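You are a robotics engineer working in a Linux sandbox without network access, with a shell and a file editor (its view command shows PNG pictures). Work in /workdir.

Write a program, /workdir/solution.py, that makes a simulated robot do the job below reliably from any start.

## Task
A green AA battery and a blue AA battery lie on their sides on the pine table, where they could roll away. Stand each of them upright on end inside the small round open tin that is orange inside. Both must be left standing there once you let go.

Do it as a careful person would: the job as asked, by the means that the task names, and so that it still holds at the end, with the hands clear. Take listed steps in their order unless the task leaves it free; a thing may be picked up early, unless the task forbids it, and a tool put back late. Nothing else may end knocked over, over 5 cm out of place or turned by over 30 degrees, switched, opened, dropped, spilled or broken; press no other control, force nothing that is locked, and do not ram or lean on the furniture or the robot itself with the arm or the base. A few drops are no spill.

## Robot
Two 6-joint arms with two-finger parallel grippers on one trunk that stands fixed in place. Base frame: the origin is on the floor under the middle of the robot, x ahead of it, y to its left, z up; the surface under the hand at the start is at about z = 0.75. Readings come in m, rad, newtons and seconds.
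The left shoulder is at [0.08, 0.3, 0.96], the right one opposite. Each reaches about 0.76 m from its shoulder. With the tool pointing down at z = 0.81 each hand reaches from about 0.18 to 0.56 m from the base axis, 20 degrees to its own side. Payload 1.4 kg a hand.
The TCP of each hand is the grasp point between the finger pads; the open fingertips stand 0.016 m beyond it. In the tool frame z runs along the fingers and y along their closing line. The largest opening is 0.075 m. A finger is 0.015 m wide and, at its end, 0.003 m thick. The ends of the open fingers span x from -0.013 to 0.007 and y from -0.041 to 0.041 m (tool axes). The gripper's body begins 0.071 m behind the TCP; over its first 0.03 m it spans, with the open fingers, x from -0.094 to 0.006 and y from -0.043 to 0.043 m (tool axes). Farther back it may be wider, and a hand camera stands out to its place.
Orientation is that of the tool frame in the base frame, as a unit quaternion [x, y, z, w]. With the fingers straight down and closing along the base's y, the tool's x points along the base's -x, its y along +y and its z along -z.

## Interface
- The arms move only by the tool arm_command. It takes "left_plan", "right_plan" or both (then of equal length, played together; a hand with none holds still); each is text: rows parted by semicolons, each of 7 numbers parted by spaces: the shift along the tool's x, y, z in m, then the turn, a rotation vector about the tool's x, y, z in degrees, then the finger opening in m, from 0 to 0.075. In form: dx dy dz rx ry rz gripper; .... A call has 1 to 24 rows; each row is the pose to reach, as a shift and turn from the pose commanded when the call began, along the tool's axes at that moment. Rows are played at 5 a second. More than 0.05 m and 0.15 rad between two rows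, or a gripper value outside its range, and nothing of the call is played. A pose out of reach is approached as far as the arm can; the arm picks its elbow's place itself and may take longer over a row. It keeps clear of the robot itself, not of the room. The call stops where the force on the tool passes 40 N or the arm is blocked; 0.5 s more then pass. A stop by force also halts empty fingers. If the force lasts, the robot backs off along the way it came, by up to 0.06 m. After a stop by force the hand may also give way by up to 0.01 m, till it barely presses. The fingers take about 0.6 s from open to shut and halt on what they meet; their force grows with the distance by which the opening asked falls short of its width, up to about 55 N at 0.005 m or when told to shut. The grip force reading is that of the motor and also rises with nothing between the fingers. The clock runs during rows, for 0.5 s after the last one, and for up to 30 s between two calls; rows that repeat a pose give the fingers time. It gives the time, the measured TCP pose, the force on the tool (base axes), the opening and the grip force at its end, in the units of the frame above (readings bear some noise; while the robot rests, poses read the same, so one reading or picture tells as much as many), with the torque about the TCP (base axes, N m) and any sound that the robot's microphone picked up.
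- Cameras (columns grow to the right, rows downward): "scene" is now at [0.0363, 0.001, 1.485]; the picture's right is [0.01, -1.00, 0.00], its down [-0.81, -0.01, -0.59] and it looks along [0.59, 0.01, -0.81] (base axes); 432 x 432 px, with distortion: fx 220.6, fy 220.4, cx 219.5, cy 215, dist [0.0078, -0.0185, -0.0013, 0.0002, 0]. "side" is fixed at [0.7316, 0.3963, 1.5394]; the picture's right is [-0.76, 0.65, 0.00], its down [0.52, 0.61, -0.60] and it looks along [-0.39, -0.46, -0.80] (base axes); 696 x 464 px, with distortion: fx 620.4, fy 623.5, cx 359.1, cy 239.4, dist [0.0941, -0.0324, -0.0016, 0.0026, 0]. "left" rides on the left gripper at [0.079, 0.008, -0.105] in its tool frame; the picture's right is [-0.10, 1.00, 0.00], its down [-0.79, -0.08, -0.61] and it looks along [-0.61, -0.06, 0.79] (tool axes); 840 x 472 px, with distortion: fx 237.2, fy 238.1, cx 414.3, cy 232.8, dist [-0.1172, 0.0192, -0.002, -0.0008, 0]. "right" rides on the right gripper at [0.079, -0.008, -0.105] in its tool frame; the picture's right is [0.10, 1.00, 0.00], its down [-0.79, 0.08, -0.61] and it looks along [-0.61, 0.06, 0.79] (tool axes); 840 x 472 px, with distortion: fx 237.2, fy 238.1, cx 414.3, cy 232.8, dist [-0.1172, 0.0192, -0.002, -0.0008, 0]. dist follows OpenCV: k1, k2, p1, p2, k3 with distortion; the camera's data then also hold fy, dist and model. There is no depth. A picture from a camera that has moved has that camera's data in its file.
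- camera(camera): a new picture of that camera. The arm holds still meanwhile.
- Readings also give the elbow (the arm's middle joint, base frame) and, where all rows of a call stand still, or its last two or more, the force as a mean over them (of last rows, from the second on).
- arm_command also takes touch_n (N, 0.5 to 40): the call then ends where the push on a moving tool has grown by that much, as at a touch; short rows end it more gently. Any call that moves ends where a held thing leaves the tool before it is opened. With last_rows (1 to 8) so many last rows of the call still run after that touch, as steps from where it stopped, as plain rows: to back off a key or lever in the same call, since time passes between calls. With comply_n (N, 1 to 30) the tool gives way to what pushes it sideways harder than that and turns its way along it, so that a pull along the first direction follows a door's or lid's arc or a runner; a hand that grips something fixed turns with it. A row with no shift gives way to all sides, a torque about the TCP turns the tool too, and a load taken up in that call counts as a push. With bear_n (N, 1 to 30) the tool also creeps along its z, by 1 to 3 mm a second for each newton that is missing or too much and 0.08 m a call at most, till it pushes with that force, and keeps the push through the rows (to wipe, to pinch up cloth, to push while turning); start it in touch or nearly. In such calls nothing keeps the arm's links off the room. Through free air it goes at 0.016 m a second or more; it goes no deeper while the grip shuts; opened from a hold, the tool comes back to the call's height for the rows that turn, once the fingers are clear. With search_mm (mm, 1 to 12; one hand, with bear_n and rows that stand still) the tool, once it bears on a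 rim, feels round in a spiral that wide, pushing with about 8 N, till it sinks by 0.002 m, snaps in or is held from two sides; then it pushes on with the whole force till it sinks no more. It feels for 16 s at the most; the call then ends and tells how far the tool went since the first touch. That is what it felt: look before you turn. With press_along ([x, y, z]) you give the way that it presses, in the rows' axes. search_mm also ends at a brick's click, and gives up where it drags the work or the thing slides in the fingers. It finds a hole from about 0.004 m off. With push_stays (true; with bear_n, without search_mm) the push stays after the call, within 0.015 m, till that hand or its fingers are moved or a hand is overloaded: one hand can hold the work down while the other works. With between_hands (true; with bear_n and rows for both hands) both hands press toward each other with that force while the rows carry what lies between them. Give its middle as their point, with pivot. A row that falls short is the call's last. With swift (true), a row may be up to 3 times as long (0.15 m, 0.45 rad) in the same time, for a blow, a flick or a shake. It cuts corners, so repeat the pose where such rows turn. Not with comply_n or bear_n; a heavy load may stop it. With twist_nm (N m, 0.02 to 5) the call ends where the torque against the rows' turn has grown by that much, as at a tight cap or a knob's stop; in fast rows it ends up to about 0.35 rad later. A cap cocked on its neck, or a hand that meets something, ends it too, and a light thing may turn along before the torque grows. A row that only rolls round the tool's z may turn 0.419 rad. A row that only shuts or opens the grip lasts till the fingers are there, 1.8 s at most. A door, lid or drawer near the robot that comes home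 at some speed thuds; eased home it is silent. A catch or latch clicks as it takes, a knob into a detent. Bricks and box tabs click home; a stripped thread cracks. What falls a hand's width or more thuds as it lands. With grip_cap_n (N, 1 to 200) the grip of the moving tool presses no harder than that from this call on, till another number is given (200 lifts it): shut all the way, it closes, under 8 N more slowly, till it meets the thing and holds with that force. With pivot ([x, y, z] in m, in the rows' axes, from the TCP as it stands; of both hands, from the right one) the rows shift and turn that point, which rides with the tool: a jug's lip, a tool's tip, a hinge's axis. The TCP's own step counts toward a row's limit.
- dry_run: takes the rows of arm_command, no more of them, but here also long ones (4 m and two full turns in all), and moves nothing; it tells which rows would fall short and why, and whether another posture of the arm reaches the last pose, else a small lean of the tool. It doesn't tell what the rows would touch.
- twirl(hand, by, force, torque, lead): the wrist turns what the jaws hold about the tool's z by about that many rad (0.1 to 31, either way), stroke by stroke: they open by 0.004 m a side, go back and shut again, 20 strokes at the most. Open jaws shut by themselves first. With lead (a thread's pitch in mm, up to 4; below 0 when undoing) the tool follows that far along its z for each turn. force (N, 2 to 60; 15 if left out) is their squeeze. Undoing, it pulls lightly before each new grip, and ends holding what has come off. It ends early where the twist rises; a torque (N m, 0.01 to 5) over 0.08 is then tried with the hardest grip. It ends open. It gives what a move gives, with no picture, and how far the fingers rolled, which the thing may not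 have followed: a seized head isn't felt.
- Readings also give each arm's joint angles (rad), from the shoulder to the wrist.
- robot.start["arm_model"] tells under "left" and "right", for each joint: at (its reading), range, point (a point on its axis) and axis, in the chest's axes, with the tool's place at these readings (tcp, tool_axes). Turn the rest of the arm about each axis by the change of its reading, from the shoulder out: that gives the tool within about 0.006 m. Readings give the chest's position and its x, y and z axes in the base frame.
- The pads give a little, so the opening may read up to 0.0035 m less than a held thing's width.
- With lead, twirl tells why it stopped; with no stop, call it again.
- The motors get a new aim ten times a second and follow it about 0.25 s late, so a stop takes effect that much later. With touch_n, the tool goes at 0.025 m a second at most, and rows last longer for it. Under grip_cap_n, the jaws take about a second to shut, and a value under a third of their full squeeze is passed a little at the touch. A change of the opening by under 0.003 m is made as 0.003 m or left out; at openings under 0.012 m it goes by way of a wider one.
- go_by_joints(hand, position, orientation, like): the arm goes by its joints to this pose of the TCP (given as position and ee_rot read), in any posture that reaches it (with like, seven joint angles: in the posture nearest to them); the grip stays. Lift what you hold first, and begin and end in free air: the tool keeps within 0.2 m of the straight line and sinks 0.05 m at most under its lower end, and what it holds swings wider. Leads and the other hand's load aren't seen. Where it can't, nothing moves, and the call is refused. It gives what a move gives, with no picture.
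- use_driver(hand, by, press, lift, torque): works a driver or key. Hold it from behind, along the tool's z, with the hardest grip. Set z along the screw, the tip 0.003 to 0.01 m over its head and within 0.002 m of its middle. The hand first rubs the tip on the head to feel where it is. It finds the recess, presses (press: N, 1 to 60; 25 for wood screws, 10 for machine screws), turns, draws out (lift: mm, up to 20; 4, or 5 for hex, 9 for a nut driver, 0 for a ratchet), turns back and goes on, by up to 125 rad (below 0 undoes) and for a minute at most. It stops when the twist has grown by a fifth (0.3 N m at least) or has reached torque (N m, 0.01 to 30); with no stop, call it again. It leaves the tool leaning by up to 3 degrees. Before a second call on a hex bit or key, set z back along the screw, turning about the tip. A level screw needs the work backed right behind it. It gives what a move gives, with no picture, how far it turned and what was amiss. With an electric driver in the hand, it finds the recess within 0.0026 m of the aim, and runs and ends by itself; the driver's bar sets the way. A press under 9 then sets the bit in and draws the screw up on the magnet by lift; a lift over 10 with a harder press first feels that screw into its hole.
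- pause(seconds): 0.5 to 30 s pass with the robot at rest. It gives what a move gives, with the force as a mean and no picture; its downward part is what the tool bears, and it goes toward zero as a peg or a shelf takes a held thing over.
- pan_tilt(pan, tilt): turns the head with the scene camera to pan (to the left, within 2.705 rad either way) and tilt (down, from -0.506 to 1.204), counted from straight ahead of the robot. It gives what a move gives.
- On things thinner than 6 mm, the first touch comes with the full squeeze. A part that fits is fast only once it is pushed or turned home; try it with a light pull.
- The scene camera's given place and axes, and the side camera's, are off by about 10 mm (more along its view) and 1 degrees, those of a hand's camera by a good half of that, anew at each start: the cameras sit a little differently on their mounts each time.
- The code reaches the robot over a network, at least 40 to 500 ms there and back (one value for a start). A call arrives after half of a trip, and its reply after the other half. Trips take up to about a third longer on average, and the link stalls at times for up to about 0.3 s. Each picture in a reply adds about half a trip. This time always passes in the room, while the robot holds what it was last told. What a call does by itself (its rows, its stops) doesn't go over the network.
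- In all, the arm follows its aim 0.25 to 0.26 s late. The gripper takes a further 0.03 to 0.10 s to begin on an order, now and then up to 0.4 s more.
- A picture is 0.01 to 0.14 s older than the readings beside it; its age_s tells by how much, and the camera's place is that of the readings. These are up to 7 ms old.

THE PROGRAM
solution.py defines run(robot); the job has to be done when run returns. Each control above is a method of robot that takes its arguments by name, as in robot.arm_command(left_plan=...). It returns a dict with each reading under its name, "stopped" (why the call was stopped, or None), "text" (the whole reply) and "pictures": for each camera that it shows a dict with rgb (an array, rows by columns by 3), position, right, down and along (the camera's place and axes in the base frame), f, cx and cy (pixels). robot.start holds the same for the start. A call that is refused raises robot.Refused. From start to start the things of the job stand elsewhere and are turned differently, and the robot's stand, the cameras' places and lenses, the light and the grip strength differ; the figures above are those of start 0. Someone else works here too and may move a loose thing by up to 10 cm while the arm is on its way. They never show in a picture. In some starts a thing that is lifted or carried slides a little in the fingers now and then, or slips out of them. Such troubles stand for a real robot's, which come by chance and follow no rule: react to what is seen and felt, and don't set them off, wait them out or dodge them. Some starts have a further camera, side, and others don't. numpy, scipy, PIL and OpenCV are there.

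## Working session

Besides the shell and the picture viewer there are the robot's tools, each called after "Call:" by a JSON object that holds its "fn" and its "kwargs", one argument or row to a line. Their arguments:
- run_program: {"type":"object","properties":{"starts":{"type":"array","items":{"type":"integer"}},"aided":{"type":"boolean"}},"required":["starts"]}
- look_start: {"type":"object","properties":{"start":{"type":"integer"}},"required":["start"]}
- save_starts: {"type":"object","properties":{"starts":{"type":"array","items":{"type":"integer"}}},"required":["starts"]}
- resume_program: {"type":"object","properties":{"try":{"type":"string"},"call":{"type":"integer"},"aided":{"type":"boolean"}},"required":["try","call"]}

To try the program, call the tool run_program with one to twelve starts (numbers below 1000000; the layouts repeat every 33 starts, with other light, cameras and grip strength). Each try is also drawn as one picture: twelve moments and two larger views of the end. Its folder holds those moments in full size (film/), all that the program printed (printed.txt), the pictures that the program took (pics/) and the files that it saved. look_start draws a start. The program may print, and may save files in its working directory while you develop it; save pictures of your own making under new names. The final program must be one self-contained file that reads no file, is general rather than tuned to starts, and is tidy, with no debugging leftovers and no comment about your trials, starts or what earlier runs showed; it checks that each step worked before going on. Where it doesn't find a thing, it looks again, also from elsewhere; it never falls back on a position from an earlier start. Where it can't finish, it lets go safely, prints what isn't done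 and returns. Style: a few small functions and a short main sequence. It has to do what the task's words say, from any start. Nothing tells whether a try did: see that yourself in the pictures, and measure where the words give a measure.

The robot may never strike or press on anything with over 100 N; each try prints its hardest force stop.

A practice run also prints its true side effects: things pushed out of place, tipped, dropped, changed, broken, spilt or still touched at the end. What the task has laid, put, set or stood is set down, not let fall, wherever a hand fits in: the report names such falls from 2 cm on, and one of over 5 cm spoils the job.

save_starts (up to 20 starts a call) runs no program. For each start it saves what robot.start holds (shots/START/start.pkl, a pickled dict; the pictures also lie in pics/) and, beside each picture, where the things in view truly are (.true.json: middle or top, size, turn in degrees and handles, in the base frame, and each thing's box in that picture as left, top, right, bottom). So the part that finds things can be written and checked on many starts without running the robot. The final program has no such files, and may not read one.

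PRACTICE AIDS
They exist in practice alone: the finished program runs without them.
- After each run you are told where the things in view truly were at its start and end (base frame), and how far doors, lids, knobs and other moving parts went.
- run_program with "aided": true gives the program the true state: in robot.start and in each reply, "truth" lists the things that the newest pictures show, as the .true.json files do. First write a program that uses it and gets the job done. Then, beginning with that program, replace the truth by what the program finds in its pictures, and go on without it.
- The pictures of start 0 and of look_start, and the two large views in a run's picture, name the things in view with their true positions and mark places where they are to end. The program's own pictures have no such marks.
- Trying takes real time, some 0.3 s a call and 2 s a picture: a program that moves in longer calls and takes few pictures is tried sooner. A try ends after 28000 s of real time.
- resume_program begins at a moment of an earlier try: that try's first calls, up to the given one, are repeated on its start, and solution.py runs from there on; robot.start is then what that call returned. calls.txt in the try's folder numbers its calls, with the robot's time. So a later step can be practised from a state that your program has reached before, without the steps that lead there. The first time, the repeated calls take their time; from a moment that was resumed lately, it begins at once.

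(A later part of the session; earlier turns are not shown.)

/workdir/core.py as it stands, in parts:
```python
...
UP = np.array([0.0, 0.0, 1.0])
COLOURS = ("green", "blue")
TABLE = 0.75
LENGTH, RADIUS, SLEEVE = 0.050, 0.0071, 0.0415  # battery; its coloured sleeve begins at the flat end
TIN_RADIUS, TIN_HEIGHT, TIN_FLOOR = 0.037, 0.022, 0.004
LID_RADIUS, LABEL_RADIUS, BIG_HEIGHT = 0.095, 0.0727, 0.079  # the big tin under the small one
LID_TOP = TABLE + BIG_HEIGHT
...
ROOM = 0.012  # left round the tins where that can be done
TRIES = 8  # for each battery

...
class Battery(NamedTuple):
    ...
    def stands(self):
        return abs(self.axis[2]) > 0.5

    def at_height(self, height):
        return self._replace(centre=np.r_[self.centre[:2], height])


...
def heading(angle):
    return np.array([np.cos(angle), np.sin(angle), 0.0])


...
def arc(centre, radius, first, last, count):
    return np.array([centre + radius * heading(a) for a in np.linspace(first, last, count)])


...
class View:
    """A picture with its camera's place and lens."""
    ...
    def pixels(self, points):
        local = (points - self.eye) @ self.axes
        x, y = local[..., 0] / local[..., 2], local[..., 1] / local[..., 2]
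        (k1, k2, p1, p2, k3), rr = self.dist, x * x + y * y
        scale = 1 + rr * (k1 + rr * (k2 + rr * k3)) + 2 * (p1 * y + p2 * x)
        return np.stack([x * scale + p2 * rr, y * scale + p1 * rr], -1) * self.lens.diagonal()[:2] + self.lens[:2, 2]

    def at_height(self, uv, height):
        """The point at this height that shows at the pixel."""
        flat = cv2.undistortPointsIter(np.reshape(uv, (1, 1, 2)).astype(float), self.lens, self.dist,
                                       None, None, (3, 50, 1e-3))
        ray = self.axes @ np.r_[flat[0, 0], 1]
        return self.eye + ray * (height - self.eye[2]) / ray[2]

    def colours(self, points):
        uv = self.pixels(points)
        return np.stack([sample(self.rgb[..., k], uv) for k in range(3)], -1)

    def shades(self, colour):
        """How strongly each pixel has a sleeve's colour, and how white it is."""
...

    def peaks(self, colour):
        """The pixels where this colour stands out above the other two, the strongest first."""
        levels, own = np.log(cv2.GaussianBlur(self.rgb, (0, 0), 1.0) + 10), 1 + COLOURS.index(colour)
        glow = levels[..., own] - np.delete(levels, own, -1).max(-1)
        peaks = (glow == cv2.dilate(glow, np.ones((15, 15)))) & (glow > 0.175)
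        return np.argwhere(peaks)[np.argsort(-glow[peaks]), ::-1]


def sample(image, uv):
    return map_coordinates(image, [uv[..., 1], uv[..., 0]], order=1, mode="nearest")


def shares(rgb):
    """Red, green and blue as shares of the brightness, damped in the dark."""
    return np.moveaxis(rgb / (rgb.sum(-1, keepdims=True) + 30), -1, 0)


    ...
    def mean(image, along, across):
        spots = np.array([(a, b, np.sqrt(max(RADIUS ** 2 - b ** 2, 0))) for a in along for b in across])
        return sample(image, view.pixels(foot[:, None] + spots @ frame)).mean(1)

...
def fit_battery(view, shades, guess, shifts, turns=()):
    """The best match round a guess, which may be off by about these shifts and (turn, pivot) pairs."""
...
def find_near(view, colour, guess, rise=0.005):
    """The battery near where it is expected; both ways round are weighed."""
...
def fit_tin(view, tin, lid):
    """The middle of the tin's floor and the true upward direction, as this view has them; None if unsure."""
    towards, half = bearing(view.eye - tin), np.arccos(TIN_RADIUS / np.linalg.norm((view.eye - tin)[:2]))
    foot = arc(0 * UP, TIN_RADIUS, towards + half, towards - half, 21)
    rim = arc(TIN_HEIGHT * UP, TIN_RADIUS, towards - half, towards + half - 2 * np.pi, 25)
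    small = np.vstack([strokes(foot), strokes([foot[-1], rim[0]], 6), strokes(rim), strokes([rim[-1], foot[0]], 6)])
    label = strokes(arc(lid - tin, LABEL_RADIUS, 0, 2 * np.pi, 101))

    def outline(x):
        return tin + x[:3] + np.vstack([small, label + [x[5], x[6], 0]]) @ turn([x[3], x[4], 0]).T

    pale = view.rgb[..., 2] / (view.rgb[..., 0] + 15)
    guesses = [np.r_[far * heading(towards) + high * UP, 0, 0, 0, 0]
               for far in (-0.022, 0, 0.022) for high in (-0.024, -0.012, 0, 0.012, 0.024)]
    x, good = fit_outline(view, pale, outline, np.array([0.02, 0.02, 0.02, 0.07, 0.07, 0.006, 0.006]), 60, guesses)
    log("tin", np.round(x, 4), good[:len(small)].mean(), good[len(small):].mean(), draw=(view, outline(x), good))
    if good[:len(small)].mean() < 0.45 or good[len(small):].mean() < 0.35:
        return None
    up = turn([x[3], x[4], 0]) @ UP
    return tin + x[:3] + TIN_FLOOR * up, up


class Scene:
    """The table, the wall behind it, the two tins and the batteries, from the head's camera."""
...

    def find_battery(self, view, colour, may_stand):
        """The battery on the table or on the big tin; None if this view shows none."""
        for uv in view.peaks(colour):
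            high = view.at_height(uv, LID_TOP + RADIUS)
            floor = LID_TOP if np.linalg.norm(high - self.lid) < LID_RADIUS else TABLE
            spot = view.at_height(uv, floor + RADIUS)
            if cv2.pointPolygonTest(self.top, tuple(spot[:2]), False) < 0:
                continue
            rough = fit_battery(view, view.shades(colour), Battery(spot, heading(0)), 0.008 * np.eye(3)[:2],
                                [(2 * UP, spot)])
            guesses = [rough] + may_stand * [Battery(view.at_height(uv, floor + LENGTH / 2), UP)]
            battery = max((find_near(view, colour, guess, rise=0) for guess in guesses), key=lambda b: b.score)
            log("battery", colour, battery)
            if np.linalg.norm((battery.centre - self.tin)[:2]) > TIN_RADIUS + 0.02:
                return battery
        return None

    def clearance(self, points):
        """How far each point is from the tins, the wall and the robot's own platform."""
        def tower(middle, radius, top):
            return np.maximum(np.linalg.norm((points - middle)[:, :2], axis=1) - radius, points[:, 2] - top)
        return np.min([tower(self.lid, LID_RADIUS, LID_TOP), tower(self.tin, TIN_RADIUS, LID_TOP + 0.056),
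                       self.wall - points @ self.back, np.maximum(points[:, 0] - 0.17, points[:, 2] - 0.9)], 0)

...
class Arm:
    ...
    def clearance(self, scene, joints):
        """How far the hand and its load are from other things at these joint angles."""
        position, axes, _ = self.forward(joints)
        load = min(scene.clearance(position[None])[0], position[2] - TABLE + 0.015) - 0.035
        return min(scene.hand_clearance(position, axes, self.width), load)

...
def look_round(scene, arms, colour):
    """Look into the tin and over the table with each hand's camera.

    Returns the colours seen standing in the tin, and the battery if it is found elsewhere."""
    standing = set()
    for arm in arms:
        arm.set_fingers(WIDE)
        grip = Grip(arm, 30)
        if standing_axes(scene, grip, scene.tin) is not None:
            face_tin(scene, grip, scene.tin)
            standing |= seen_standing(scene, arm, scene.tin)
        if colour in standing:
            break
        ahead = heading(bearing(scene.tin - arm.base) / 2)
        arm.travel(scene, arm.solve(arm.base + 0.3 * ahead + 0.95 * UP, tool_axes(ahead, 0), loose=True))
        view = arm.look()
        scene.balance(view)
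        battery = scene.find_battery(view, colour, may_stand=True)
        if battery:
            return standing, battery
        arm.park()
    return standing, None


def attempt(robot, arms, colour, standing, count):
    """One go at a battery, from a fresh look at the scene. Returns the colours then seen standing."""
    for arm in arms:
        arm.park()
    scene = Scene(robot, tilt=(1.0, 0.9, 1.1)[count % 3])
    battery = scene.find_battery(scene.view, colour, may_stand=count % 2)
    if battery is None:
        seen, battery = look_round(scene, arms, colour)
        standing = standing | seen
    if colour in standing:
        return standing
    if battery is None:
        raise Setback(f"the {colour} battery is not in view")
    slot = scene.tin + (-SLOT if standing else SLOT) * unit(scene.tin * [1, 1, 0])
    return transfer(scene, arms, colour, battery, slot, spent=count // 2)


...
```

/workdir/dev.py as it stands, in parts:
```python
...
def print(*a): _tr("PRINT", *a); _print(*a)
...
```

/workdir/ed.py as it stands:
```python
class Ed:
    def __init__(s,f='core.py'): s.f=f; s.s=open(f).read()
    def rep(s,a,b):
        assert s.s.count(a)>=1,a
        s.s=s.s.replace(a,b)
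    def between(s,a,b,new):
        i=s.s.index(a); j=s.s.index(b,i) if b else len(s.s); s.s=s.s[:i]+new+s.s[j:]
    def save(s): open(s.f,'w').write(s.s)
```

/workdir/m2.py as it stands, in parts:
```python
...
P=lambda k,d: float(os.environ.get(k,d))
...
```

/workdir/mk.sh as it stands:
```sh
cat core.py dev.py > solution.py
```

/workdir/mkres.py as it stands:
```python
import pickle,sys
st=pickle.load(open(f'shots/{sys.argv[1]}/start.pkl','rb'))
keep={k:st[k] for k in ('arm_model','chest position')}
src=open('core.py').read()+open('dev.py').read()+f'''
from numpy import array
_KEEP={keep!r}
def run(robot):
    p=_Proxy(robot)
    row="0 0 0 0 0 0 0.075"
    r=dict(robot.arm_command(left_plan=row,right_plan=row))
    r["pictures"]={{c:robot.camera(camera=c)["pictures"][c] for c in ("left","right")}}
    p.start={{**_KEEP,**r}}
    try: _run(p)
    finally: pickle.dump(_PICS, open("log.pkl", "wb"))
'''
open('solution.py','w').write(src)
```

```bash
cd /workdir; cat > t_heads2.py <<'E'
import pickle, numpy as np, collections
R=pickle.load(open('heads_r.pkl','rb'))
groups=[];cur=[]
for r in R:
    if r[4] is None: groups.append((r,cur)); cur=[]
    else: cur.append(r)
print(len(groups))
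T=[];F=[];miss=[]
for e,g in groups:
    z=e[3]
    tr=[r for r in g if r[4]]
    if not tr and z<0.84: miss.append(e[:4])
    for r in g:
        (T if r[4] else F).append(r)
print('miss',miss)
for col in ('green','blue'):
    for kind,sel in (('lying',lambda r:r[3]<.765),('standing',lambda r:.765<r[3]<.8),('lid',lambda r:.8<r[3]<.85),('in tin',lambda r:r[3]>.85)):
        A=np.array([r[6:] for r in T if r[2]==col and sel(r)])
        if len(A): print(col,kind,len(A),'peak',np.percentile(A[:,0],[0,5,50,100]).round(2),'lie',np.percentile(A[:,1],[0,5,50,100]).round(2),'stand',np.percentile(A[:,2],[0,5,50,100]).round(2),'diff',np.percentile(A[:,1]-A[:,2],[0,5,50,100]).round(2),'rank',A[:,-1].max())
    d=collections.defaultdict(list)
    for r in F:
        if r[2]==col and r[10]>.057: d[r[5]].append(r[6:])
    for k,A in d.items():
        A=np.array(A); print('  false',k,len(A),'peak',np.percentile(A[:,0],[50,95,100]).round(2),'lie',np.percentile(A[:,1],[50,95,100]).round(2),'stand',np.percentile(A[:,2],[50,95,100]).round(2), 'inside',np.percentile(A[:,5],[5,50,95]).round(3))
E
python3 t_heads2.py
```

```text
358
miss [('015_start28', 23, 'green', 0.007), ('015_start28', 49, 'green', 0.007)]
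green lying 101 peak [0.34 0.49 0.6  0.66] lie [0.58 0.78 1.04 1.41] stand [0.22 0.32 0.58 0.93] diff [-0.02  0.14  0.47  0.81] rank 1.0
green standing 6 peak [0.47 0.48 0.49 0.55] lie [0.65 0.65 0.75 0.78] stand [0.69 0.7  0.78 0.95] diff [-0.17 -0.17 -0.06 -0.03] rank 0.0
green lid 1 peak [0.44 0.44 0.44 0.44] lie [0.62 0.62 0.62 0.62] stand [0.41 0.41 0.41 0.41] diff [0.2 0.2 0.2 0.2] rank 0.0
green in tin 96 peak [0.15 0.16 0.4  0.75] lie [0.52 0.58 0.86 1.23] stand [0.37 0.48 0.69 1.09] diff [-0.04  0.01  0.18  0.42] rank 4.0
  false round pick tin 55 peak [0.19 0.25 0.26] lie [0.56 0.71 0.74] stand [0.55 0.69 0.71] inside [0.18  0.2   0.263]
  false rechargeable aa battery 19 peak [0.17 0.2  0.21] lie [0.56 0.63 0.64] stand [0.43 0.55 0.57] inside [0.113 0.189 0.253]
blue lying 178 peak [0.66 0.71 0.85 0.99] lie [0.99 1.01 1.18 1.5 ] stand [0.36 0.46 0.77 1.13] diff [0.01 0.16 0.39 0.82] rank 1.0
blue in tin 1 peak [0.53 0.53 0.53 0.53] lie [0.84 0.84 0.84 0.84] stand [0.75 0.75 0.75 0.75] diff [0.08 0.08 0.08 0.08] rank 1.0
  false rechargeable aa battery 275 peak [0.51 0.65 0.68] lie [0.6  0.78 0.87] stand [0.49 0.63 0.79] inside [0.072 0.106 0.246]
  false round pick tin 158 peak [0.46 0.65 0.68] lie [0.59 0.82 0.89] stand [0.48 0.67 0.83] inside [0.072 0.102 0.228]
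  false eraser 20 peak [0.53 0.61 0.62] lie [0.61 0.64 0.66] stand [0.54 0.61 0.63] inside [0.189 0.21  0.259]
```

```bash
cd /workdir; export OMP_NUM_THREADS=1; cat > t_heads3.py <<'E'
import pickle,sys,collections
exec(open('core.py').read())
from multiprocessing import Pool
def log(*a,**k): pass
class Fake:
    def __init__(s,p): s.p=p
    def camera(s,camera): return {'pictures':{camera:s.p}}
    def pan_tilt(s,**k): pass
D=pickle.load(open('heads.pkl','rb'))
def one(i):
    name,n,p,T=D[i]; sc=Scene(Fake(p),1); v=sc.view; B=[t for t in T if 'batt' in t['name']]
    tin=[t for t in T if t['name']=='round pick tin'][0]; bias=(sc.tin-tin['centre'])*[1,1,0]; out=[]
    for colour,t in zip(COLOURS,B):
        sh=v.shades(colour); g=cv2.GaussianBlur(sh[0],(0,0),1.0)
        pk=(g==cv2.dilate(g,np.ones((15,15))))&(g>.15); k=0
        for uv in np.argwhere(pk)[np.argsort(-g[pk]),::-1]:
            high=v.at_height(uv,LID_TOP+RADIUS); floor=LID_TOP if np.linalg.norm(high-sc.lid)<LID_RADIUS else TABLE
            spot=v.at_height(uv,floor+RADIUS)
            if cv2.pointPolygonTest(sc.top,tuple(spot[:2]),False)<0: continue
            px=v.pixels(np.array(t['centre'])+bias); true=np.linalg.norm(px-uv)<11
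            what=min(T,key=lambda q:np.linalg.norm(v.pixels(np.array(q['centre'])+bias)-uv))['name']
            out.append((name,n,colour,t['centre'][2],true,what,g[uv[1],uv[0]],np.linalg.norm((spot-sc.tin)[:2]),cv2.pointPolygonTest(sc.top,tuple(spot[:2]),True),k)); k+=1
    return out
cv2.setNumThreads(1)
with Pool() as P: R=sum(P.map(one,range(len(D)),4),[])
for col in COLOURS:
    for kind,sel in (('lying',lambda r:r[3]<.765),('standing',lambda r:.765<r[3]<.8),('lid',lambda r:.8<r[3]<.85),('in tin',lambda r:r[3]>.85)):
        best={}
        for r in R:
            if r[2]==col and sel(r) and r[4]: best.setdefault(r[:2],r[6:])
        A=np.array(list(best.values()))
        if len(A): print(col,kind,len(A),'peak',np.percentile(A[:,0],[0,5,50,100]).round(2),'dtin',np.percentile(A[:,1],[0,100]).round(3),'rank',A[:,-1].max())
    d=collections.defaultdict(list)
    for r in R:
        if r[2]==col and not r[4] and r[7]>.057: d[r[5]].append(r[6:])
    for k,A in d.items():
        A=np.array(A); print('  false',k,len(A),'peak',np.percentile(A[:,0],[50,95,99,100]).round(2))
E
time python3 t_heads3.py
```

```text
green lying 98 peak [0.34 0.52 0.65 0.7 ] dtin [0.094 0.408] rank 0.0
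green standing 6 peak [0.53 0.53 0.55 0.58] dtin [0.185 0.223] rank 0.0
green lid 1 peak [0.37 0.37 0.37 0.37] dtin [0.071 0.071] rank 0.0
green in tin 64 peak [0.15 0.18 0.39 0.61] dtin [0.012 0.066] rank 3.0
  false rechargeable aa battery 122 peak [0.17 0.22 0.26 0.26]
  false round pick tin 35 peak [0.16 0.21 0.23 0.23]
  false eraser 3 peak [0.18 0.2  0.21 0.21]
blue lying 175 peak [0.45 0.57 0.65 0.69] dtin [0.092 0.365] rank 1.0
blue in tin 1 peak [0.32 0.32 0.32 0.32] dtin [0.048 0.048] rank 3.0
  false rechargeable aa battery 214 peak [0.31 0.37 0.39 0.41]
  false round pick tin 266 peak [0.32 0.39 0.44 0.52]
  false eraser 30 peak [0.33 0.39 0.41 0.41]
real	0m6.608s
user	0m10.742s
sys	0m1.529s
```

```bash
cd /workdir; export OMP_NUM_THREADS=1; cat >> t_heads3.py <<'E'
print([r for r in R if r[2]=='blue' and r[4] and r[6]<.54 and r[3]<.8 and r[-1]<2])
print([r for r in R if r[2]=='blue' and not r[4] and r[6]>.42 and r[7]>.057])
print([r for r in R if r[2]=='green' and r[4] and r[6]<.5 and r[3]<.85 and r[-1]<1])
E
python3 t_heads3.py | tail -3 | sed 's/np.float[0-9]*//g; s/np.//g' | sed 's/), (/\n/g'
```

```text
[('015_start24', 10, 'blue', 0.757, True_, 'rechargeable aa battery', (0.45450976
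0.21256805843112567), 0.15864309891267983, 1
'015_start24', 23, 'blue', 0.757, True_, 'rechargeable aa battery', (0.48002073
0.21494070718002964), 0.15369429175994537, 0
'015_start24', 72, 'blue', 0.757, True_, 'rechargeable aa battery', (0.48410252
0.2174260973094855), 0.15459210492641626, 0
'019_start17', 147, 'blue', 0.757, True_, 'rechargeable aa battery', (0.50592893
0.1919179263988363), 0.13012439012527466, 0
'020_start111', 10, 'blue', 0.757, True_, 'rechargeable aa battery', (0.53447455
0.26889221287422144), 0.13904903971865148, 0)]
[('012_start12', 8, 'blue', 0.757, False_, 'round pick tin', (0.44105878
0.061427691525270056), 0.2147756263026545, 1
'012_start12', 8, 'blue', 0.757, False_, 'round pick tin', (0.429389
0.0679402594654255), 0.2685127892690624, 2
'015_start24', 10, 'blue', 0.757, False_, 'round pick tin', (0.5215261
0.061192714474413476), 0.21186074592926235, 0
'015_start24', 23, 'blue', 0.757, False_, 'round pick tin', (0.43890142
0.0606590235353266), 0.210459946503024, 1
'015_start24', 72, 'blue', 0.757, False_, 'round pick tin', (0.43820632
0.0580875581869663), 0.21751390464814788, 1)]
[('012_start8', 278, 'green', 0.849, True_, 'rechargeable aa battery', (0.36898655
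0.07063770942236908), 0.21585681281558847, 0
'014_start17', 10, 'green', 0.757, True_, 'rechargeable aa battery', (0.45801386
0.21311556042122018), 0.24617940187454226, 0
'014_start8', 19, 'green', 0.757, True_, 'rechargeable aa battery', (0.34351727
0.15774583260816946), 0.1444901817771971, 0
'020_start110', 10, 'green', 0.757, True_, 'rechargeable aa battery', (0.47320697
0.19752626769767717), 0.16153436348204203, 0
'020_start110', 23, 'green', 0.757, True_, 'rechargeable aa battery', (0.45064607
0.13692698124641658), 0.1955130584901317, 0)]
```

```bash
cd /workdir; export OMP_NUM_THREADS=1; cp core.py core_021.py; python3 - <<'E'
from ed import Ed
e=Ed()
e.between('    def peaks(self, colour):','def sample(image','''    def peaks(self, colour):
        """The pixels where this colour stands out, the strongest first."""
        glow = cv2.GaussianBlur(self.shades(colour)[0], (0, 0), 1.0)
        peaks = (glow == cv2.dilate(glow, np.ones((15, 15)))) & (glow > FAINT[colour])
        found, _, _, middles = cv2.connectedComponentsWithStats(peaks.astype(np.uint8))
        return sorted(middles[1:found], key=lambda uv: -sample(glow, uv[None])[0])


''')
e.rep('''TABLE = 0.75
''','''FAINT = {"green": 0.3, "blue": 0.44}  # the least tint that may be a sleeve's
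TABLE = 0.75
''')
e.between('    def find_battery(self','    def clearance(self, points)','''    def find_battery(self, view, colour, upright=0.0):
        """The battery on the table or on the big tin; None if this view shows none.

        `upright` is added to the score of one that stands."""
        found = []
        for uv in view.peaks(colour):
            high = view.at_height(uv, LID_TOP + RADIUS)
            floor = LID_TOP if np.linalg.norm(high - self.lid) < LID_RADIUS else TABLE
            spot = view.at_height(uv, floor + RADIUS)
            if len(found) < 4 and cv2.pointPolygonTest(self.top, tuple(spot[:2]), False) > 0:
                lying = fit_battery(view, view.shades(colour), Battery(spot, heading(0)), 0.008 * np.eye(3)[:2],
                                    [(2 * UP, spot)])
                standing = Battery(view.at_height(uv, floor + LENGTH / 2), UP)
                found.append(max((find_near(view, colour, guess, rise=0) for guess in (lying, standing)),
                                 key=lambda battery: battery.score + upright * battery.stands()))
                log("battery", colour, found[-1])
        outside = [b for b in found if np.linalg.norm((b.centre - self.tin)[:2]) > TIN_RADIUS + 0.02]
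        return max(outside, key=lambda battery: battery.score, default=None)

''')
e.rep("scene.find_battery(view, colour, may_stand=True)","scene.find_battery(view, colour)")
e.rep("scene.find_battery(scene.view, colour, may_stand=count % 2)","scene.find_battery(scene.view, colour, upright=(-0.25, 0.0, 0.0, 0.2)[count % 4])")
e.rep("    if good[:len(small)].mean() < 0.45 or good[len(small):].mean() < 0.35:\n","    support = good[:len(small)].mean(), good[len(small):].mean()\n    if min(support) < 0.3 or sum(support) < 0.9:\n")
e.rep("TRIES = 8 ","TRIES = 12 ")
e.save()
E
cat > t_heads4.py <<'E'
import pickle,sys,collections
exec(open('core.py').read())
from multiprocessing import Pool
def log(*a,**k): pass
class Fake:
    def __init__(s,p): s.p=p
    def camera(s,camera): return {'pictures':{camera:s.p}}
    def pan_tilt(s,**k): pass
D=pickle.load(open('heads.pkl','rb'))
def one(i):
    name,n,p,T=D[i]; sc=Scene(Fake(p),1); v=sc.view; B=[t for t in T if 'batt' in t['name']]
    tin=[t for t in T if t['name']=='round pick tin'][0]; bias=(sc.tin-tin['centre'])*[1,1,0]; out=[]
    for colour,t in zip(COLOURS,B):
        b=sc.find_battery(v,colour)
        z=t['centre'][2]
        if b is None:
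            if z<.85: out.append((name,n,colour,'none',z))
        else:
            err=np.linalg.norm((b.centre-t['centre']-bias)[:2])
            if err>.02 or b.stands()!=(.765<z<.8) or z>.85: out.append((name,n,colour,round(err,3),z,b.stands(),round(b.score,2)))
    return out
cv2.setNumThreads(1)
with Pool() as P: R=sum(P.map(one,range(len(D)),4),[])
for r in R: print(r)
E
time python3 t_heads4.py
```

```text
('012_start8', 7, 'green', np.float64(0.008), 0.757, np.True_, np.float32(0.8))
('012_start8', 147, 'green', np.float64(0.008), 0.757, np.True_, np.float32(0.93))
('012_start8', 278, 'green', np.float64(0.021), 0.849, np.False_, np.float32(0.62))
('015_start28', 23, 'green', 'none', 0.007)
('015_start28', 49, 'green', 'none', 0.007)
real	1m0.102s
user	1m48.946s
sys	0m8.769s
```

```bash
cd /workdir; python3 - <<'E'
from ed import Ed
e=Ed()
e.rep("(-0.25, 0.0, 0.0, 0.2)[count % 4]","(-0.25, 0.0, -0.25, 0.2)[count % 4]")
e.save()
E
python3 mkres.py 19; sed -n 98,106p runs/021_start118/calls.txt | cut -c1-160
```

```text
98 86.3 s go_by_joints
99 87.9 s go_by_joints
100 89.5 s arm_command
101 90.5 s go_by_joints
102 92.0 s go_by_joints
103 93.2 s pan_tilt
104 93.2 s camera
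105 94.5 s arm_command
106 95.8 s go_by_joints
```

Call:
{"fn": "resume_program", "kwargs": {
  "try": "021_start118",
  "call": 102,
  "aided": true
}}

```text
start 118: the program ran to its end; ended at 286 s after 216 calls; force stops 0; side effects: none; picture: runs/022_start118/film.png
truly, at the start (base frame, m): rechargeable aa battery middle [0.574, 0.369, 0.757], turned 35.0 degrees; round pick tin middle [0.52, 0.176, 0.84], turned 0.0 degrees; rechargeable aa battery middle [0.371, 0.061, 0.757], turned -54.0 degrees; pick tin lid middle [0.7, -0.004, 0.753], turned 0.0 degrees
truly, at the end (base frame, m): rechargeable aa battery middle [0.534, 0.181, 0.858], turned 150.0 degrees; round pick tin middle [0.52, 0.176, 0.84], turned 0.0 degrees; rechargeable aa battery middle [0.511, 0.18, 0.858], turned -177.0 degrees
Setback: the green battery is not where it was
Setback: stopped in row 4 (right hand): the held thing left the tool; the commanded pose is now the measured one
The green battery stands in the tin.
The blue battery stands in the tin.
```

```bash
cd /workdir; grep -v "^  #.* [lr] t" runs/022_start118/trace.txt | cut -c1-210 | head -60
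```

```text
mount [-0.0071 -0.0029 -0.0032] 0.4219
mount [-0.0038  0.0048 -0.0024] 0.0625
  #2 pic scene [[0.54, 0.356, 0.775] y-75.0 t90] [[0.371, 0.061, 0.757] y-54.0 t0]
scene [0.56  0.16  0.829] [0.545  0.1608 0.829 ] [0.9999 0.0114 0.    ] 0.8203 415
battery green Battery(centre=array([0.5587, 0.3434, 0.7571]), axis=array([-0.8551, -0.5184,  0.    ]), trust=np.float32(0.018576026), score=np.float32(0.60096335))
plan left (-15, 0, 180, 0) Battery(centre=array([0.51  , 0.39  , 0.7571]), axis=array([-0.4436,  0.8962,  0.    ]), trust=0.0, score=0.0)
travel left 0.028
  #7 pic left [[0.54, 0.356, 0.775] y-75.0 t90] [[0.371, 0.061, 0.757] y-54.0 t0]
mount [-0.0006 -0.002   0.0066] 0.9062
seen Battery(centre=array([0.5321, 0.3522, 0.7552]), axis=array([0.8084, 0.5887, 0.    ]), trust=np.float32(0.2928041), score=np.float32(0.7716474)) 0.5187
plan left (-15, 0, 0, 0) Battery(centre=array([0.48  , 0.36  , 0.7571]), axis=array([0.3721, 0.9282, 0.    ]), trust=0.0, score=0.0)
travel left 0.028
  #12 pic left [[0.54, 0.356, 0.775] y-75.0 t90] [[0.371, 0.061, 0.757] y-54.0 t0]
seen Battery(centre=array([0.531 , 0.3532, 0.7541]), axis=array([0.837 , 0.5471, 0.    ]), trust=np.float32(0.7502749), score=np.float32(0.85229003)) -0.5082
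  #15 pic left [[0.54, 0.356, 0.775] y-75.0 t90] [[0.371, 0.061, 0.757] y-54.0 t0]
seen Battery(centre=array([0.5392, 0.3566, 0.7592]), axis=array([0.9162, 0.4008, 0.    ]), trust=np.float32(0.9417021), score=np.float32(0.72963834)) -0.6175
  #18 pic left [[0.54, 0.356, 0.775] y-75.0 t90] [[0.371, 0.061, 0.757] y-54.0 t0]
seen Battery(centre=array([0.5375, 0.3573, 0.7603]), axis=array([0.927, 0.375, 0.   ]), trust=np.float32(1.1254855), score=np.float32(0.65894824)) -0.6523
  #32 pic left [[0.54, 0.356, 0.775] y-75.0 t90] [[0.371, 0.061, 0.757] y-54.0 t0]
seen Battery(centre=array([0.5428, 0.3545, 0.751 ]), axis=array([0.9731, 0.2302, 0.    ]), trust=np.float32(0.97929394), score=np.float32(0.47230667)) -0.7522
PRINT Setback: the green battery is not where it was
  #37 pic scene [[0.54, 0.356, 0.775] y-75.0 t90] [[0.371, 0.061, 0.757] y-54.0 t0]
scene [0.56  0.155 0.829] [0.545  0.1608 0.829 ] [1.     0.0066 0.    ] 0.8176 432
battery green Battery(centre=array([0.5607, 0.3435, 0.775 ]), axis=array([0., 0., 1.]), trust=np.float32(0.02964902), score=np.float32(0.7346775))
plan left (38, 0, 0, 0.006) Battery(centre=array([0.51  , 0.3   , 0.7571]), axis=array([0.0867, 0.9962, 0.    ]), trust=0.0, score=0.0)
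travel left 0.08
  #43 pic left [[0.54, 0.356, 0.775] y-75.0 t90] [[0.371, 0.061, 0.757] y-54.0 t0]
seen Battery(centre=array([0.5323, 0.3605, 0.765 ]), axis=array([0., 0., 1.]), trust=np.float32(0.55230457), score=np.float32(0.70477957)) 0.5227
  #46 pic left [[0.54, 0.356, 0.775] y-75.0 t90] [[0.371, 0.061, 0.757] y-54.0 t0]
seen Battery(centre=array([0.5325, 0.3588, 0.7597]), axis=array([0., 0., 1.]), trust=np.float32(0.61158615), score=np.float32(1.1037095)) 0.432
  #49 pic left [[0.54, 0.356, 0.775] y-75.0 t90] [[0.371, 0.061, 0.757] y-54.0 t0]
seen Battery(centre=array([0.5366, 0.3553, 0.7572]), axis=array([0., 0., 1.]), trust=np.float32(0.63337845), score=np.float32(1.0280564)) 0.3075
  #55 pic left [[0.54, 0.356, 0.775] y-75.0 t90] [[0.371, 0.061, 0.757] y-54.0 t0]
seen Battery(centre=array([0.5408, 0.3547, 0.756 ]), axis=array([0., 0., 1.]), trust=np.float32(0.67063487), score=np.float32(0.90904033)) 0.1439
  #63 pic left [[0.54, 0.356, 0.775] y-75.0 t90] [[0.371, 0.061, 0.757] y-54.0 t0]
seen Battery(centre=array([0.5394, 0.3552, 0.7566]), axis=array([0., 0., 1.]), trust=np.float32(0.6231915), score=np.float32(0.73230815)) 0.1497
travel left 0.028
plan left (25, 0, 0, 0.008) None
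travel left 0.028
  #80 pic left [[0.509, 0.305, 0.757] y87.0 t0] [[0.371, 0.061, 0.757] y-54.0 t0]
seen Battery(centre=array([0.5075, 0.2965, 0.7647]), axis=array([0.0994, 0.995 , 0.    ]), trust=np.float32(0.24770725), score=np.float32(1.5496966)) 0.0269
  #83 pic left [[0.509, 0.305, 0.757] y87.0 t0] [[0.371, 0.061, 0.757] y-54.0 t0]
seen Battery(centre=array([0.5078, 0.2969, 0.7663]), axis=array([0.098 , 0.9952, 0.    ]), trust=np.float32(0.5149895), score=np.float32(1.5933921)) 0.0007
  #86 pic left [[0.509, 0.305, 0.757] y87.0 t0] [[0.371, 0.061, 0.757] y-54.0 t0]
seen Battery(centre=array([0.5083, 0.2975, 0.7656]), axis=array([0.0912, 0.9958, 0.    ]), trust=np.float32(0.79205644), score=np.float32(1.5956553)) -0.0189
  #96 pic left [[0.509, 0.305, 0.757] y87.0 t0] [[0.371, 0.061, 0.757] y-54.0 t0]
seen Battery(centre=array([0.5117, 0.2994, 0.7607]), axis=array([0.0919, 0.9958, 0.    ]), trust=np.float32(1.0226561), score=np.float32(1.5133348)) -0.0509
travel left 0.05
  #105 pic left [[0.491, 0.177, 0.944] y110.0 t91] [[0.371, 0.061, 0.757] y-54.0 t0]
swing 4.0744
tin [-0.0184  0.0236 -0.0248  0.0317  0.0232  0.0001  0.0073] 0.5179 0.47
over [ 0.8352 -1.4652 -0.0658] 0.0899 [ 0.0418  0.0048 -0.0008] 0.807801 [0.0332 0.0001 0.0271]
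  #108 pic left [[0.518, 0.187, 0.888] y143.0 t92] [[0.371, 0.061, 0.757] y-54.0 t0]
swing 4.2251
tin [ 0.0025 -0.0018  0.0027  0.052   0.0673  0.0031  0.0061] 0.875 0.72
over [1.2577 1.9741 0.0179] 0.03 [ 0.0185 -0.007  -0.0016] 0.72909474 [0.0332 0.0001 0.0276]
  #111 pic left [[0.535, 0.185, 0.893] y155.0 t92] [[0.371, 0.061, 0.757] y-54.0 t0]
swing 4.8848
tin [-0.0022 -0.0007  0.0017  0.0543  0.0692  0.0039  0.0059] 0.8929 0.72
over [0.5392 1.3769 0.0376] 0.0351 [ 0.0002 -0.0046 -0.0003] 0.78729343 [0.0332 0.0004 0.0271]
```

```bash
cd /workdir; sh mk.sh
```

```text
(no output)
```

Call:
{"fn": "run_program", "kwargs": {
  "starts": [122,123,124,125,126,127,128,129,130,131,132,133],
  "aided": true
}}

```text
start 122: the program ran to its end; ended at 290 s after 265 calls; force stops 0; side effects: none; picture: runs/023_start122/film.png
truly, at the start (base frame, m): rechargeable aa battery middle [0.45, -0.09, 0.757], turned -17.0 degrees; round pick tin middle [0.52, -0.212, 0.84], turned 0.0 degrees; rechargeable aa battery middle [0.488, -0.39, 0.757], turned -68.0 degrees; lid middle [0.54, -0.212, 0.82], turned 0.0 degrees; tin of toffees middle [0.54, -0.212, 0.788], turned 0.0 degrees; pick tin lid middle [0.7, -0.392, 0.753], turned 0.0 degrees; eraser middle [0.65, 0.008, 0.756], turned 0.0 degrees
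truly, at the end (base frame, m): rechargeable aa battery middle [0.536, -0.226, 0.858], turned 133.0 degrees; round pick tin middle [0.52, -0.212, 0.84], turned 0.0 degrees; rechargeable aa battery middle [0.509, -0.205, 0.858], turned -167.0 degrees
Setback: the blue battery could not be lined up with the tin
The green battery stands in the tin.
The blue battery stands in the tin.

start 123: the program ran to its end; ended at 316 s after 251 calls; force stops 0; side effects: none; picture: runs/023_start123/film.png
truly, at the start (base frame, m): rechargeable aa battery middle [0.32, 0.187, 0.757], turned -16.0 degrees; round pick tin middle [0.458, 0.006, 0.84], turned 45.0 degrees; rechargeable aa battery middle [0.582, -0.177, 0.757], turned -112.0 degrees; eraser middle [0.395, 0.253, 0.756], turned 45.0 degrees; lid middle [0.472, 0.02, 0.82], turned 45.0 degrees; tin of toffees middle [0.472, 0.02, 0.788], turned 45.0 degrees
truly, at the end (base frame, m): rechargeable aa battery middle [0.479, 0.002, 0.858], turned -88.0 degrees; round pick tin middle [0.459, 0.006, 0.84], turned 45.0 degrees; rechargeable aa battery middle [0.447, 0.008, 0.858], turned -148.0 degrees; eraser middle [0.395, 0.253, 0.756], turned 45.0 degrees
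Setback: the green battery is not where it was
Setback: stopped in row 4 (left hand): the held thing left the tool; the commanded pose is now the measured one
The green battery stands in the tin.
The blue battery stands in the tin.

start 124: the program ran to its end; ended at 129 s after 134 calls; force stops 0; side effects: none; picture: runs/023_start124/film.png
truly, at the start (base frame, m): rechargeable aa battery middle [0.467, 0.103, 0.757], turned -174.0 degrees; round pick tin middle [0.57, -0.155, 0.84], turned 0.0 degrees; rechargeable aa battery middle [0.399, -0.441, 0.757], turned 101.0 degrees; lid middle [0.59, -0.155, 0.82], turned 0.0 degrees; tin of toffees middle [0.59, -0.155, 0.788], turned 0.0 degrees; pick tin lid middle [0.75, -0.335, 0.753], turned 0.0 degrees; eraser middle [0.7, 0.065, 0.756], turned 0.0 degrees
truly, at the end (base frame, m): rechargeable aa battery middle [0.59, -0.16, 0.858], turned 121.0 degrees; round pick tin middle [0.57, -0.155, 0.84], turned 0.0 degrees; rechargeable aa battery middle [0.559, -0.149, 0.858], turned -163.0 degrees
Setback: the green battery is not where it was
The green battery stands in the tin.
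The blue battery stands in the tin.

start 125: the program ran to its end; ended at 177 s after 168 calls; force stops 0; side effects: none; picture: runs/023_start125/film.png
truly, at the start (base frame, m): rechargeable aa battery middle [0.339, 0.149, 0.757], turned 8.0 degrees; round pick tin middle [0.57, -0.045, 0.84], turned 0.0 degrees; rechargeable aa battery middle [0.621, -0.188, 0.757], turned 25.0 degrees; lid middle [0.59, -0.045, 0.82], turned 0.0 degrees; tin of toffees middle [0.59, -0.045, 0.788], turned 0.0 degrees; eraser middle [0.7, 0.175, 0.756], turned 0.0 degrees; pick tin lid middle [0.75, -0.225, 0.753], turned 0.0 degrees
truly, at the end (base frame, m): rechargeable aa battery middle [0.593, -0.051, 0.858], turned 128.0 degrees; round pick tin middle [0.57, -0.045, 0.84], turned 0.0 degrees; rechargeable aa battery middle [0.552, -0.046, 0.858], turned -155.0 degrees
The green battery stands in the tin.
The blue battery stands in the tin.

start 126: the program ran to its end; ended at 280 s after 218 calls; force stops 0; side effects: none; picture: runs/023_start126/film.png
truly, at the start (base frame, m): rechargeable aa battery middle [0.528, 0.202, 0.757], turned 87.0 degrees; round pick tin middle [0.568, -0.07, 0.84], turned 0.0 degrees; rechargeable aa battery middle [0.47, -0.194, 0.757], turned 86.0 degrees; lid middle [0.588, -0.07, 0.82], turned 0.0 degrees; tin of toffees middle [0.588, -0.07, 0.788], turned 0.0 degrees; eraser middle [0.698, 0.15, 0.756], turned 0.0 degrees; pick tin lid middle [0.748, -0.25, 0.753], turned 0.0 degrees
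truly, at the end (base frame, m): rechargeable aa battery middle [0.587, -0.074, 0.858], turned 31.0 degrees; round pick tin middle [0.568, -0.07, 0.84], turned 0.0 degrees; rechargeable aa battery middle [0.551, -0.07, 0.858], turned 179.0 degrees
Setback: the green battery is not where it was
The green battery stands in the tin.
The blue battery stands in the tin.

start 127: the program ran to its end; ended at 132 s after 134 calls; force stops 0; side effects: none; picture: runs/023_start127/film.png
truly, at the start (base frame, m): rechargeable aa battery middle [0.293, 0.261, 0.757], turned -58.0 degrees; round pick tin middle [0.52, 0.124, 0.84], turned 0.0 degrees; rechargeable aa battery middle [0.386, -0.19, 0.757], turned -51.0 degrees; lid middle [0.54, 0.124, 0.82], turned 0.0 degrees; tin of toffees middle [0.54, 0.124, 0.788], turned 0.0 degrees; eraser middle [0.65, 0.344, 0.756], turned 0.0 degrees; pick tin lid middle [0.7, -0.056, 0.753], turned 0.0 degrees
truly, at the end (base frame, m): rechargeable aa battery middle [0.537, 0.128, 0.858], turned 22.0 degrees; round pick tin middle [0.52, 0.124, 0.84], turned 0.0 degrees; rechargeable aa battery middle [0.509, 0.123, 0.858], turned -134.0 degrees
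Setback: the green battery is not where it was
The green battery stands in the tin.
The blue battery stands in the tin.

start 128: the program ran to its end; ended at 48 s after 56 calls; force stops 0; side effects: none; picture: runs/023_start128/film.png
truly, at the start (base frame, m): rechargeable aa battery middle [0.284, 0.082, 0.757], turned -168.0 degrees; round pick tin middle [0.52, -0.1, 0.84], turned 0.0 degrees; rechargeable aa battery middle [0.304, -0.264, 0.757], turned 127.0 degrees; lid middle [0.54, -0.1, 0.82], turned 0.0 degrees; tin of toffees middle [0.54, -0.1, 0.788], turned 0.0 degrees; pick tin lid middle [0.7, -0.28, 0.753], turned 0.0 degrees; eraser middle [0.65, 0.12, 0.756], turned 0.0 degrees
truly, at the end (base frame, m): rechargeable aa battery middle [0.284, 0.082, 0.757], turned -168.0 degrees; round pick tin middle [0.52, -0.1, 0.84], turned 0.0 degrees; rechargeable aa battery middle [0.304, -0.264, 0.757], turned 127.0 degrees
Setback: the tin is not in view
Setback: the tin is not in view
Setback: the tin is not in view
Setback: the tin is not in view
Setback: the tin is not in view
Setback: the tin is not in view
Setback: the tin is not in view
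Setback: the tin is not in view
Setback: the tin is not in view
Setback: the tin is not in view
Setback: the tin is not in view
Setback: the tin is not in view
Setback: the tin is not in view
Setback: the tin is not in view
Setback: the tin is not in view
Setback: the tin is not in view
Setback: the tin is not in view
Setback: the tin is not in view
Setback: the tin is not in view
Setback: the tin is not in view
Setback: the tin is not in view
Setback: the tin is not in view
Setback: the tin is not in view
Setback: the tin is not in view
Not done: the green battery is not seen standing in the tin.
Not done: the blue battery is not seen standing in the tin.

start 129: the program ran to its end; ended at 192 s after 159 calls; force stops 0; side effects: none; picture: runs/023_start129/film.png
truly, at the start (base frame, m): rechargeable aa battery middle [0.395, 0.284, 0.757], turned 97.0 degrees; round pick tin middle [0.52, -0.017, 0.84], turned 0.0 degrees; rechargeable aa battery middle [0.392, -0.243, 0.757], turned 176.0 degrees; eraser middle [0.65, 0.203, 0.756], turned 0.0 degrees; lid middle [0.54, -0.017, 0.82], turned 0.0 degrees; tin of toffees middle [0.54, -0.017, 0.788], turned 0.0 degrees; pick tin lid middle [0.7, -0.197, 0.753], turned 0.0 degrees
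truly, at the end (base frame, m): rechargeable aa battery middle [0.538, -0.021, 0.858], turned 124.0 degrees; round pick tin middle [0.52, -0.017, 0.84], turned 0.0 degrees; rechargeable aa battery middle [0.512, -0.011, 0.858], turned -174.0 degrees
The green battery stands in the tin.
The blue battery stands in the tin.

start 130: the program ran to its end; ended at 142 s after 130 calls; force stops 0; side effects: none; picture: runs/023_start130/film.png
truly, at the start (base frame, m): rechargeable aa battery middle [0.471, 0.284, 0.757], turned 21.0 degrees; round pick tin middle [0.528, 0.03, 0.84], turned 0.0 degrees; rechargeable aa battery middle [0.447, -0.306, 0.757], turned -95.0 degrees; eraser middle [0.658, 0.25, 0.756], turned 0.0 degrees; lid middle [0.548, 0.03, 0.82], turned 0.0 degrees; tin of toffees middle [0.548, 0.03, 0.788], turned 0.0 degrees; pick tin lid middle [0.708, -0.15, 0.753], turned 0.0 degrees
truly, at the end (base frame, m): rechargeable aa battery middle [0.545, 0.033, 0.858], turned -38.0 degrees; round pick tin middle [0.528, 0.03, 0.84], turned 0.0 degrees; rechargeable aa battery middle [0.517, 0.033, 0.858], turned -145.0 degrees
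Setback: the green battery is not where it was
The green battery stands in the tin.
The blue battery stands in the tin.

start 131: the program ran to its end; ended at 296 s after 284 calls; force stops 0; side effects: none; picture: runs/023_start131/film.png
truly, at the start (base frame, m): rechargeable aa battery middle [0.472, -0.038, 0.757], turned 4.0 degrees; round pick tin middle [0.52, -0.232, 0.84], turned 0.0 degrees; rechargeable aa battery middle [0.465, -0.391, 0.757], turned 77.0 degrees; lid middle [0.54, -0.232, 0.82], turned 0.0 degrees; tin of toffees middle [0.54, -0.232, 0.788], turned 0.0 degrees; pick tin lid middle [0.7, -0.412, 0.753], turned 0.0 degrees; eraser middle [0.65, -0.012, 0.756], turned 0.0 degrees
truly, at the end (base frame, m): rechargeable aa battery middle [0.54, -0.243, 0.858], turned 125.0 degrees; round pick tin middle [0.52, -0.232, 0.84], turned 0.0 degrees; rechargeable aa battery middle [0.51, -0.223, 0.858], turned -175.0 degrees
Setback: the green battery could not be lined up with the tin
The green battery stands in the tin.
The blue battery stands in the tin.

start 132: the program ran to its end; ended at 173 s after 158 calls; force stops 0; side effects: none; picture: runs/023_start132/film.png
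truly, at the start (base frame, m): rechargeable aa battery middle [0.468, 0.178, 0.757], turned 43.0 degrees; round pick tin middle [0.624, 0.03, 0.84], turned 0.0 degrees; rechargeable aa battery middle [0.578, -0.149, 0.757], turned 85.0 degrees; lid middle [0.644, 0.03, 0.82], turned 0.0 degrees; tin of toffees middle [0.644, 0.03, 0.788], turned 0.0 degrees; eraser middle [0.754, 0.25, 0.756], turned 0.0 degrees
truly, at the end (base frame, m): rechargeable aa battery middle [0.642, 0.03, 0.858], turned 132.0 degrees; round pick tin middle [0.624, 0.03, 0.84], turned 0.0 degrees; rechargeable aa battery middle [0.611, 0.03, 0.858], turned -154.0 degrees
The green battery stands in the tin.
The blue battery stands in the tin.

start 133: the program ran to its end; ended at 239 s after 224 calls; force stops 0; side effects: none; picture: runs/023_start133/film.png
truly, at the start (base frame, m): rechargeable aa battery middle [0.456, 0.312, 0.757], turned -45.0 degrees; round pick tin middle [0.52, 0.073, 0.84], turned 0.0 degrees; rechargeable aa battery middle [0.515, -0.135, 0.757], turned -97.0 degrees; lid middle [0.54, 0.073, 0.82], turned 0.0 degrees; eraser middle [0.65, 0.293, 0.756], turned 0.0 degrees; tin of toffees middle [0.54, 0.073, 0.788], turned 0.0 degrees; pick tin lid middle [0.7, -0.107, 0.753], turned 0.0 degrees
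truly, at the end (base frame, m): rechargeable aa battery middle [0.535, 0.077, 0.858], turned 137.0 degrees; round pick tin middle [0.52, 0.073, 0.84], turned 0.0 degrees; rechargeable aa battery middle [0.509, 0.074, 0.858], turned -81.0 degrees
Setback: the tin is out of reach as the blue battery is held
The green battery stands in the tin.
The blue battery stands in the tin.
```

```bash
cd /workdir; ls runs/023_start128/pics | head -5; cat > t_128.py <<'E'
import pickle
exec(open('core.py').read())
P=pickle.load(open('runs/023_start128/log.pkl','rb'))
ims=[]
for n,cam,p,T,S in P[:3]:
    v=View({'pictures':{cam:p}},cam); step=.005
    x,y=np.mgrid[0.15:1.1:step,-0.75:0.75:step]; grid=np.stack([x,y,0*x],-1)+LID_TOP*UP
    r,g,b=shares(v.colours(grid)); red=(g<.4*r)&(b>.6*g)&(r>.4)
    reach = int(LID_RADIUS / step) + 2
    away = step * np.hypot(*np.mgrid[-reach:reach + 1, -reach:reach + 1])
    band = (away > LABEL_RADIUS) & (away < LID_RADIUS)
    label = (away > 0.75 * LABEL_RADIUS) & (away < 0.9 * LABEL_RADIUS)
    m = cv2.filter2D(red.astype(np.float32), -1, band / band.sum() - label / label.sum())
    lid = grid.reshape(-1, 3)[m.argmax()]
    r, g, b = shares(v.colours(grid + TIN_HEIGHT / 2 * UP))
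    disc = away < TIN_RADIUS
    orange = cv2.filter2D((b < 0.5 * r).astype(np.float32), -1, disc / disc.sum())
    orange *= np.linalg.norm(grid - lid, axis=-1) < LID_RADIUS - TIN_RADIUS
    print(m.max(),orange.max(),lid)
    print(np.round(v.colours(arc(np.array([.54,-.1,LID_TOP])+[.02,0,0],.084,0,6,12))))
    print(np.round(v.colours(arc(np.array([.52,-.1,LID_TOP+.004])+[.02,0,0],.02,0,6,6))))
    ims.append(p['rgb'])
cv2.imwrite('v/a.png',cv2.resize(ims[0],None,fx=2,fy=2)[...,::-1])
E
python3 t_128.py | head -24
```

```text
000_left.json
000_left.png
000_right.json
000_right.png
000_scene.json
0.20434782 0.97740114 [ 0.54  -0.1    0.829]
[[166. 109.  61.]
 [143.  89.  43.]
 [168. 105.  65.]
 [114.   8.   0.]
 [169.  51.  32.]
 [206. 151. 118.]
 [216. 175. 142.]
 [217. 155. 123.]
 [162.  30.  16.]
 [128.  40.  16.]
 [155.  96.  55.]
 [162. 104.  58.]]
[[ 54.   8.   3.]
 [125.  62.  30.]
 [120.  48.   8.]
 [148.  61.  11.]
 [250. 162.  97.]
 [ 59.  16.   6.]]
0.21956521 0.9717514 [ 0.54  -0.1    0.829]
[[163. 106.  58.]
 [141.  86.  42.]
 [159.  96.  59.]
 [138.  23.  10.]
```

View /workdir/v/a.png

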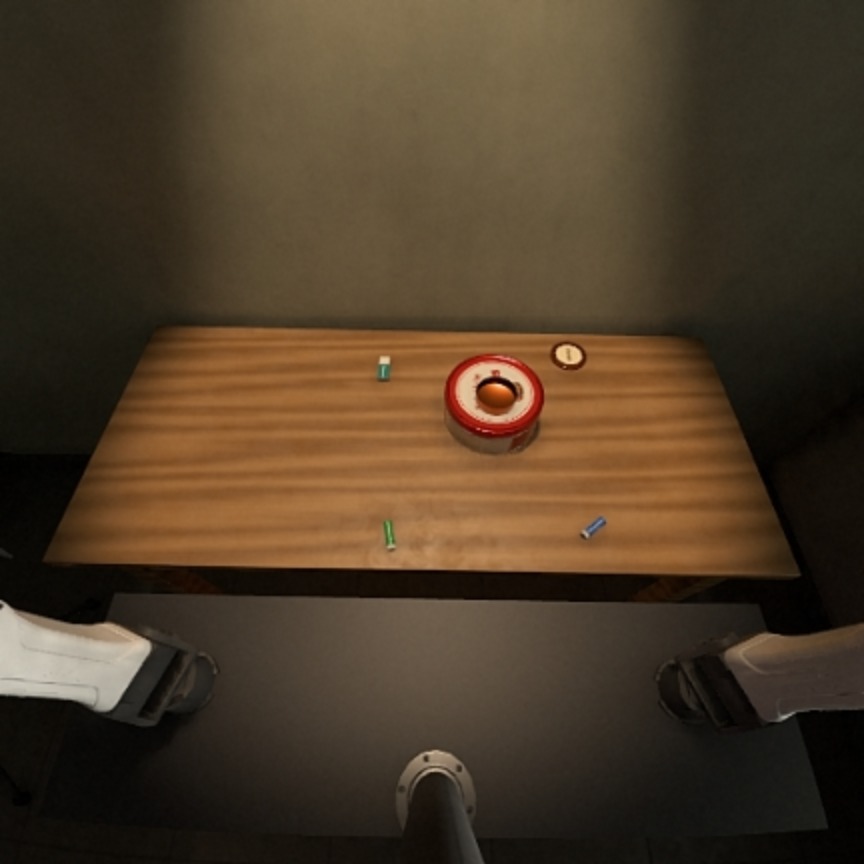

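Call:
{"fn": "save_starts", "kwargs": {
  "starts": [128,500,501,502,503,504,505,506,507,508,509,510,511,512,513,514,515,516,517,518]
}}

```text
shots/128: start.pkl, pics/000_scene.true.json, pics/000_right.true.json, pics/000_left.true.json, pics/000_side.true.json
shots/500: start.pkl, pics/000_scene.true.json, pics/000_right.true.json, pics/000_left.true.json, pics/000_side.true.json
shots/501: start.pkl, pics/000_scene.true.json, pics/000_right.true.json, pics/000_left.true.json, pics/000_side.true.json
shots/502: start.pkl, pics/000_scene.true.json, pics/000_right.true.json, pics/000_left.true.json, pics/000_side.true.json
shots/503: start.pkl, pics/000_scene.true.json, pics/000_right.true.json, pics/000_left.true.json, pics/000_side.true.json
shots/504: start.pkl, pics/000_scene.true.json, pics/000_right.true.json, pics/000_left.true.json, pics/000_side.true.json
shots/505: start.pkl, pics/000_scene.true.json, pics/000_right.true.json, pics/000_left.true.json, pics/000_side.true.json
shots/506: start.pkl, pics/000_scene.true.json, pics/000_right.true.json, pics/000_left.true.json, pics/000_side.true.json
shots/507: start.pkl, pics/000_scene.true.json, pics/000_right.true.json, pics/000_left.true.json, pics/000_side.true.json
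shots/508: start.pkl, pics/000_scene.true.json, pics/000_right.true.json, pics/000_left.true.json, pics/000_side.true.json
shots/509: start.pkl, pics/000_scene.true.json, pics/000_right.true.json, pics/000_left.true.json, pics/000_side.true.json
shots/510: start.pkl, pics/000_scene.true.json, pics/000_right.true.json, pics/000_left.true.json, pics/000_side.true.json
shots/511: start.pkl, pics/000_scene.true.json, pics/000_right.true.json, pics/000_left.true.json, pics/000_side.true.json
shots/512: start.pkl, pics/000_scene.true.json, pics/000_right.true.json, pics/000_left.true.json, pics/000_side.true.json
shots/513: start.pkl, pics/000_scene.true.json, pics/000_right.true.json, pics/000_left.true.json, pics/000_side.true.json
shots/514: start.pkl, pics/000_scene.true.json, pics/000_right.true.json, pics/000_left.true.json, pics/000_side.true.json
shots/515: start.pkl, pics/000_scene.true.json, pics/000_right.true.json, pics/000_left.true.json, pics/000_side.true.json
shots/516: start.pkl, pics/000_scene.true.json, pics/000_right.true.json, pics/000_left.true.json, pics/000_side.true.json
shots/517: start.pkl, pics/000_scene.true.json, pics/000_right.true.json, pics/000_left.true.json, pics/000_side.true.json
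shots/518: start.pkl, pics/000_scene.true.json, pics/000_right.true.json, pics/000_left.true.json, pics/000_side.true.json
```

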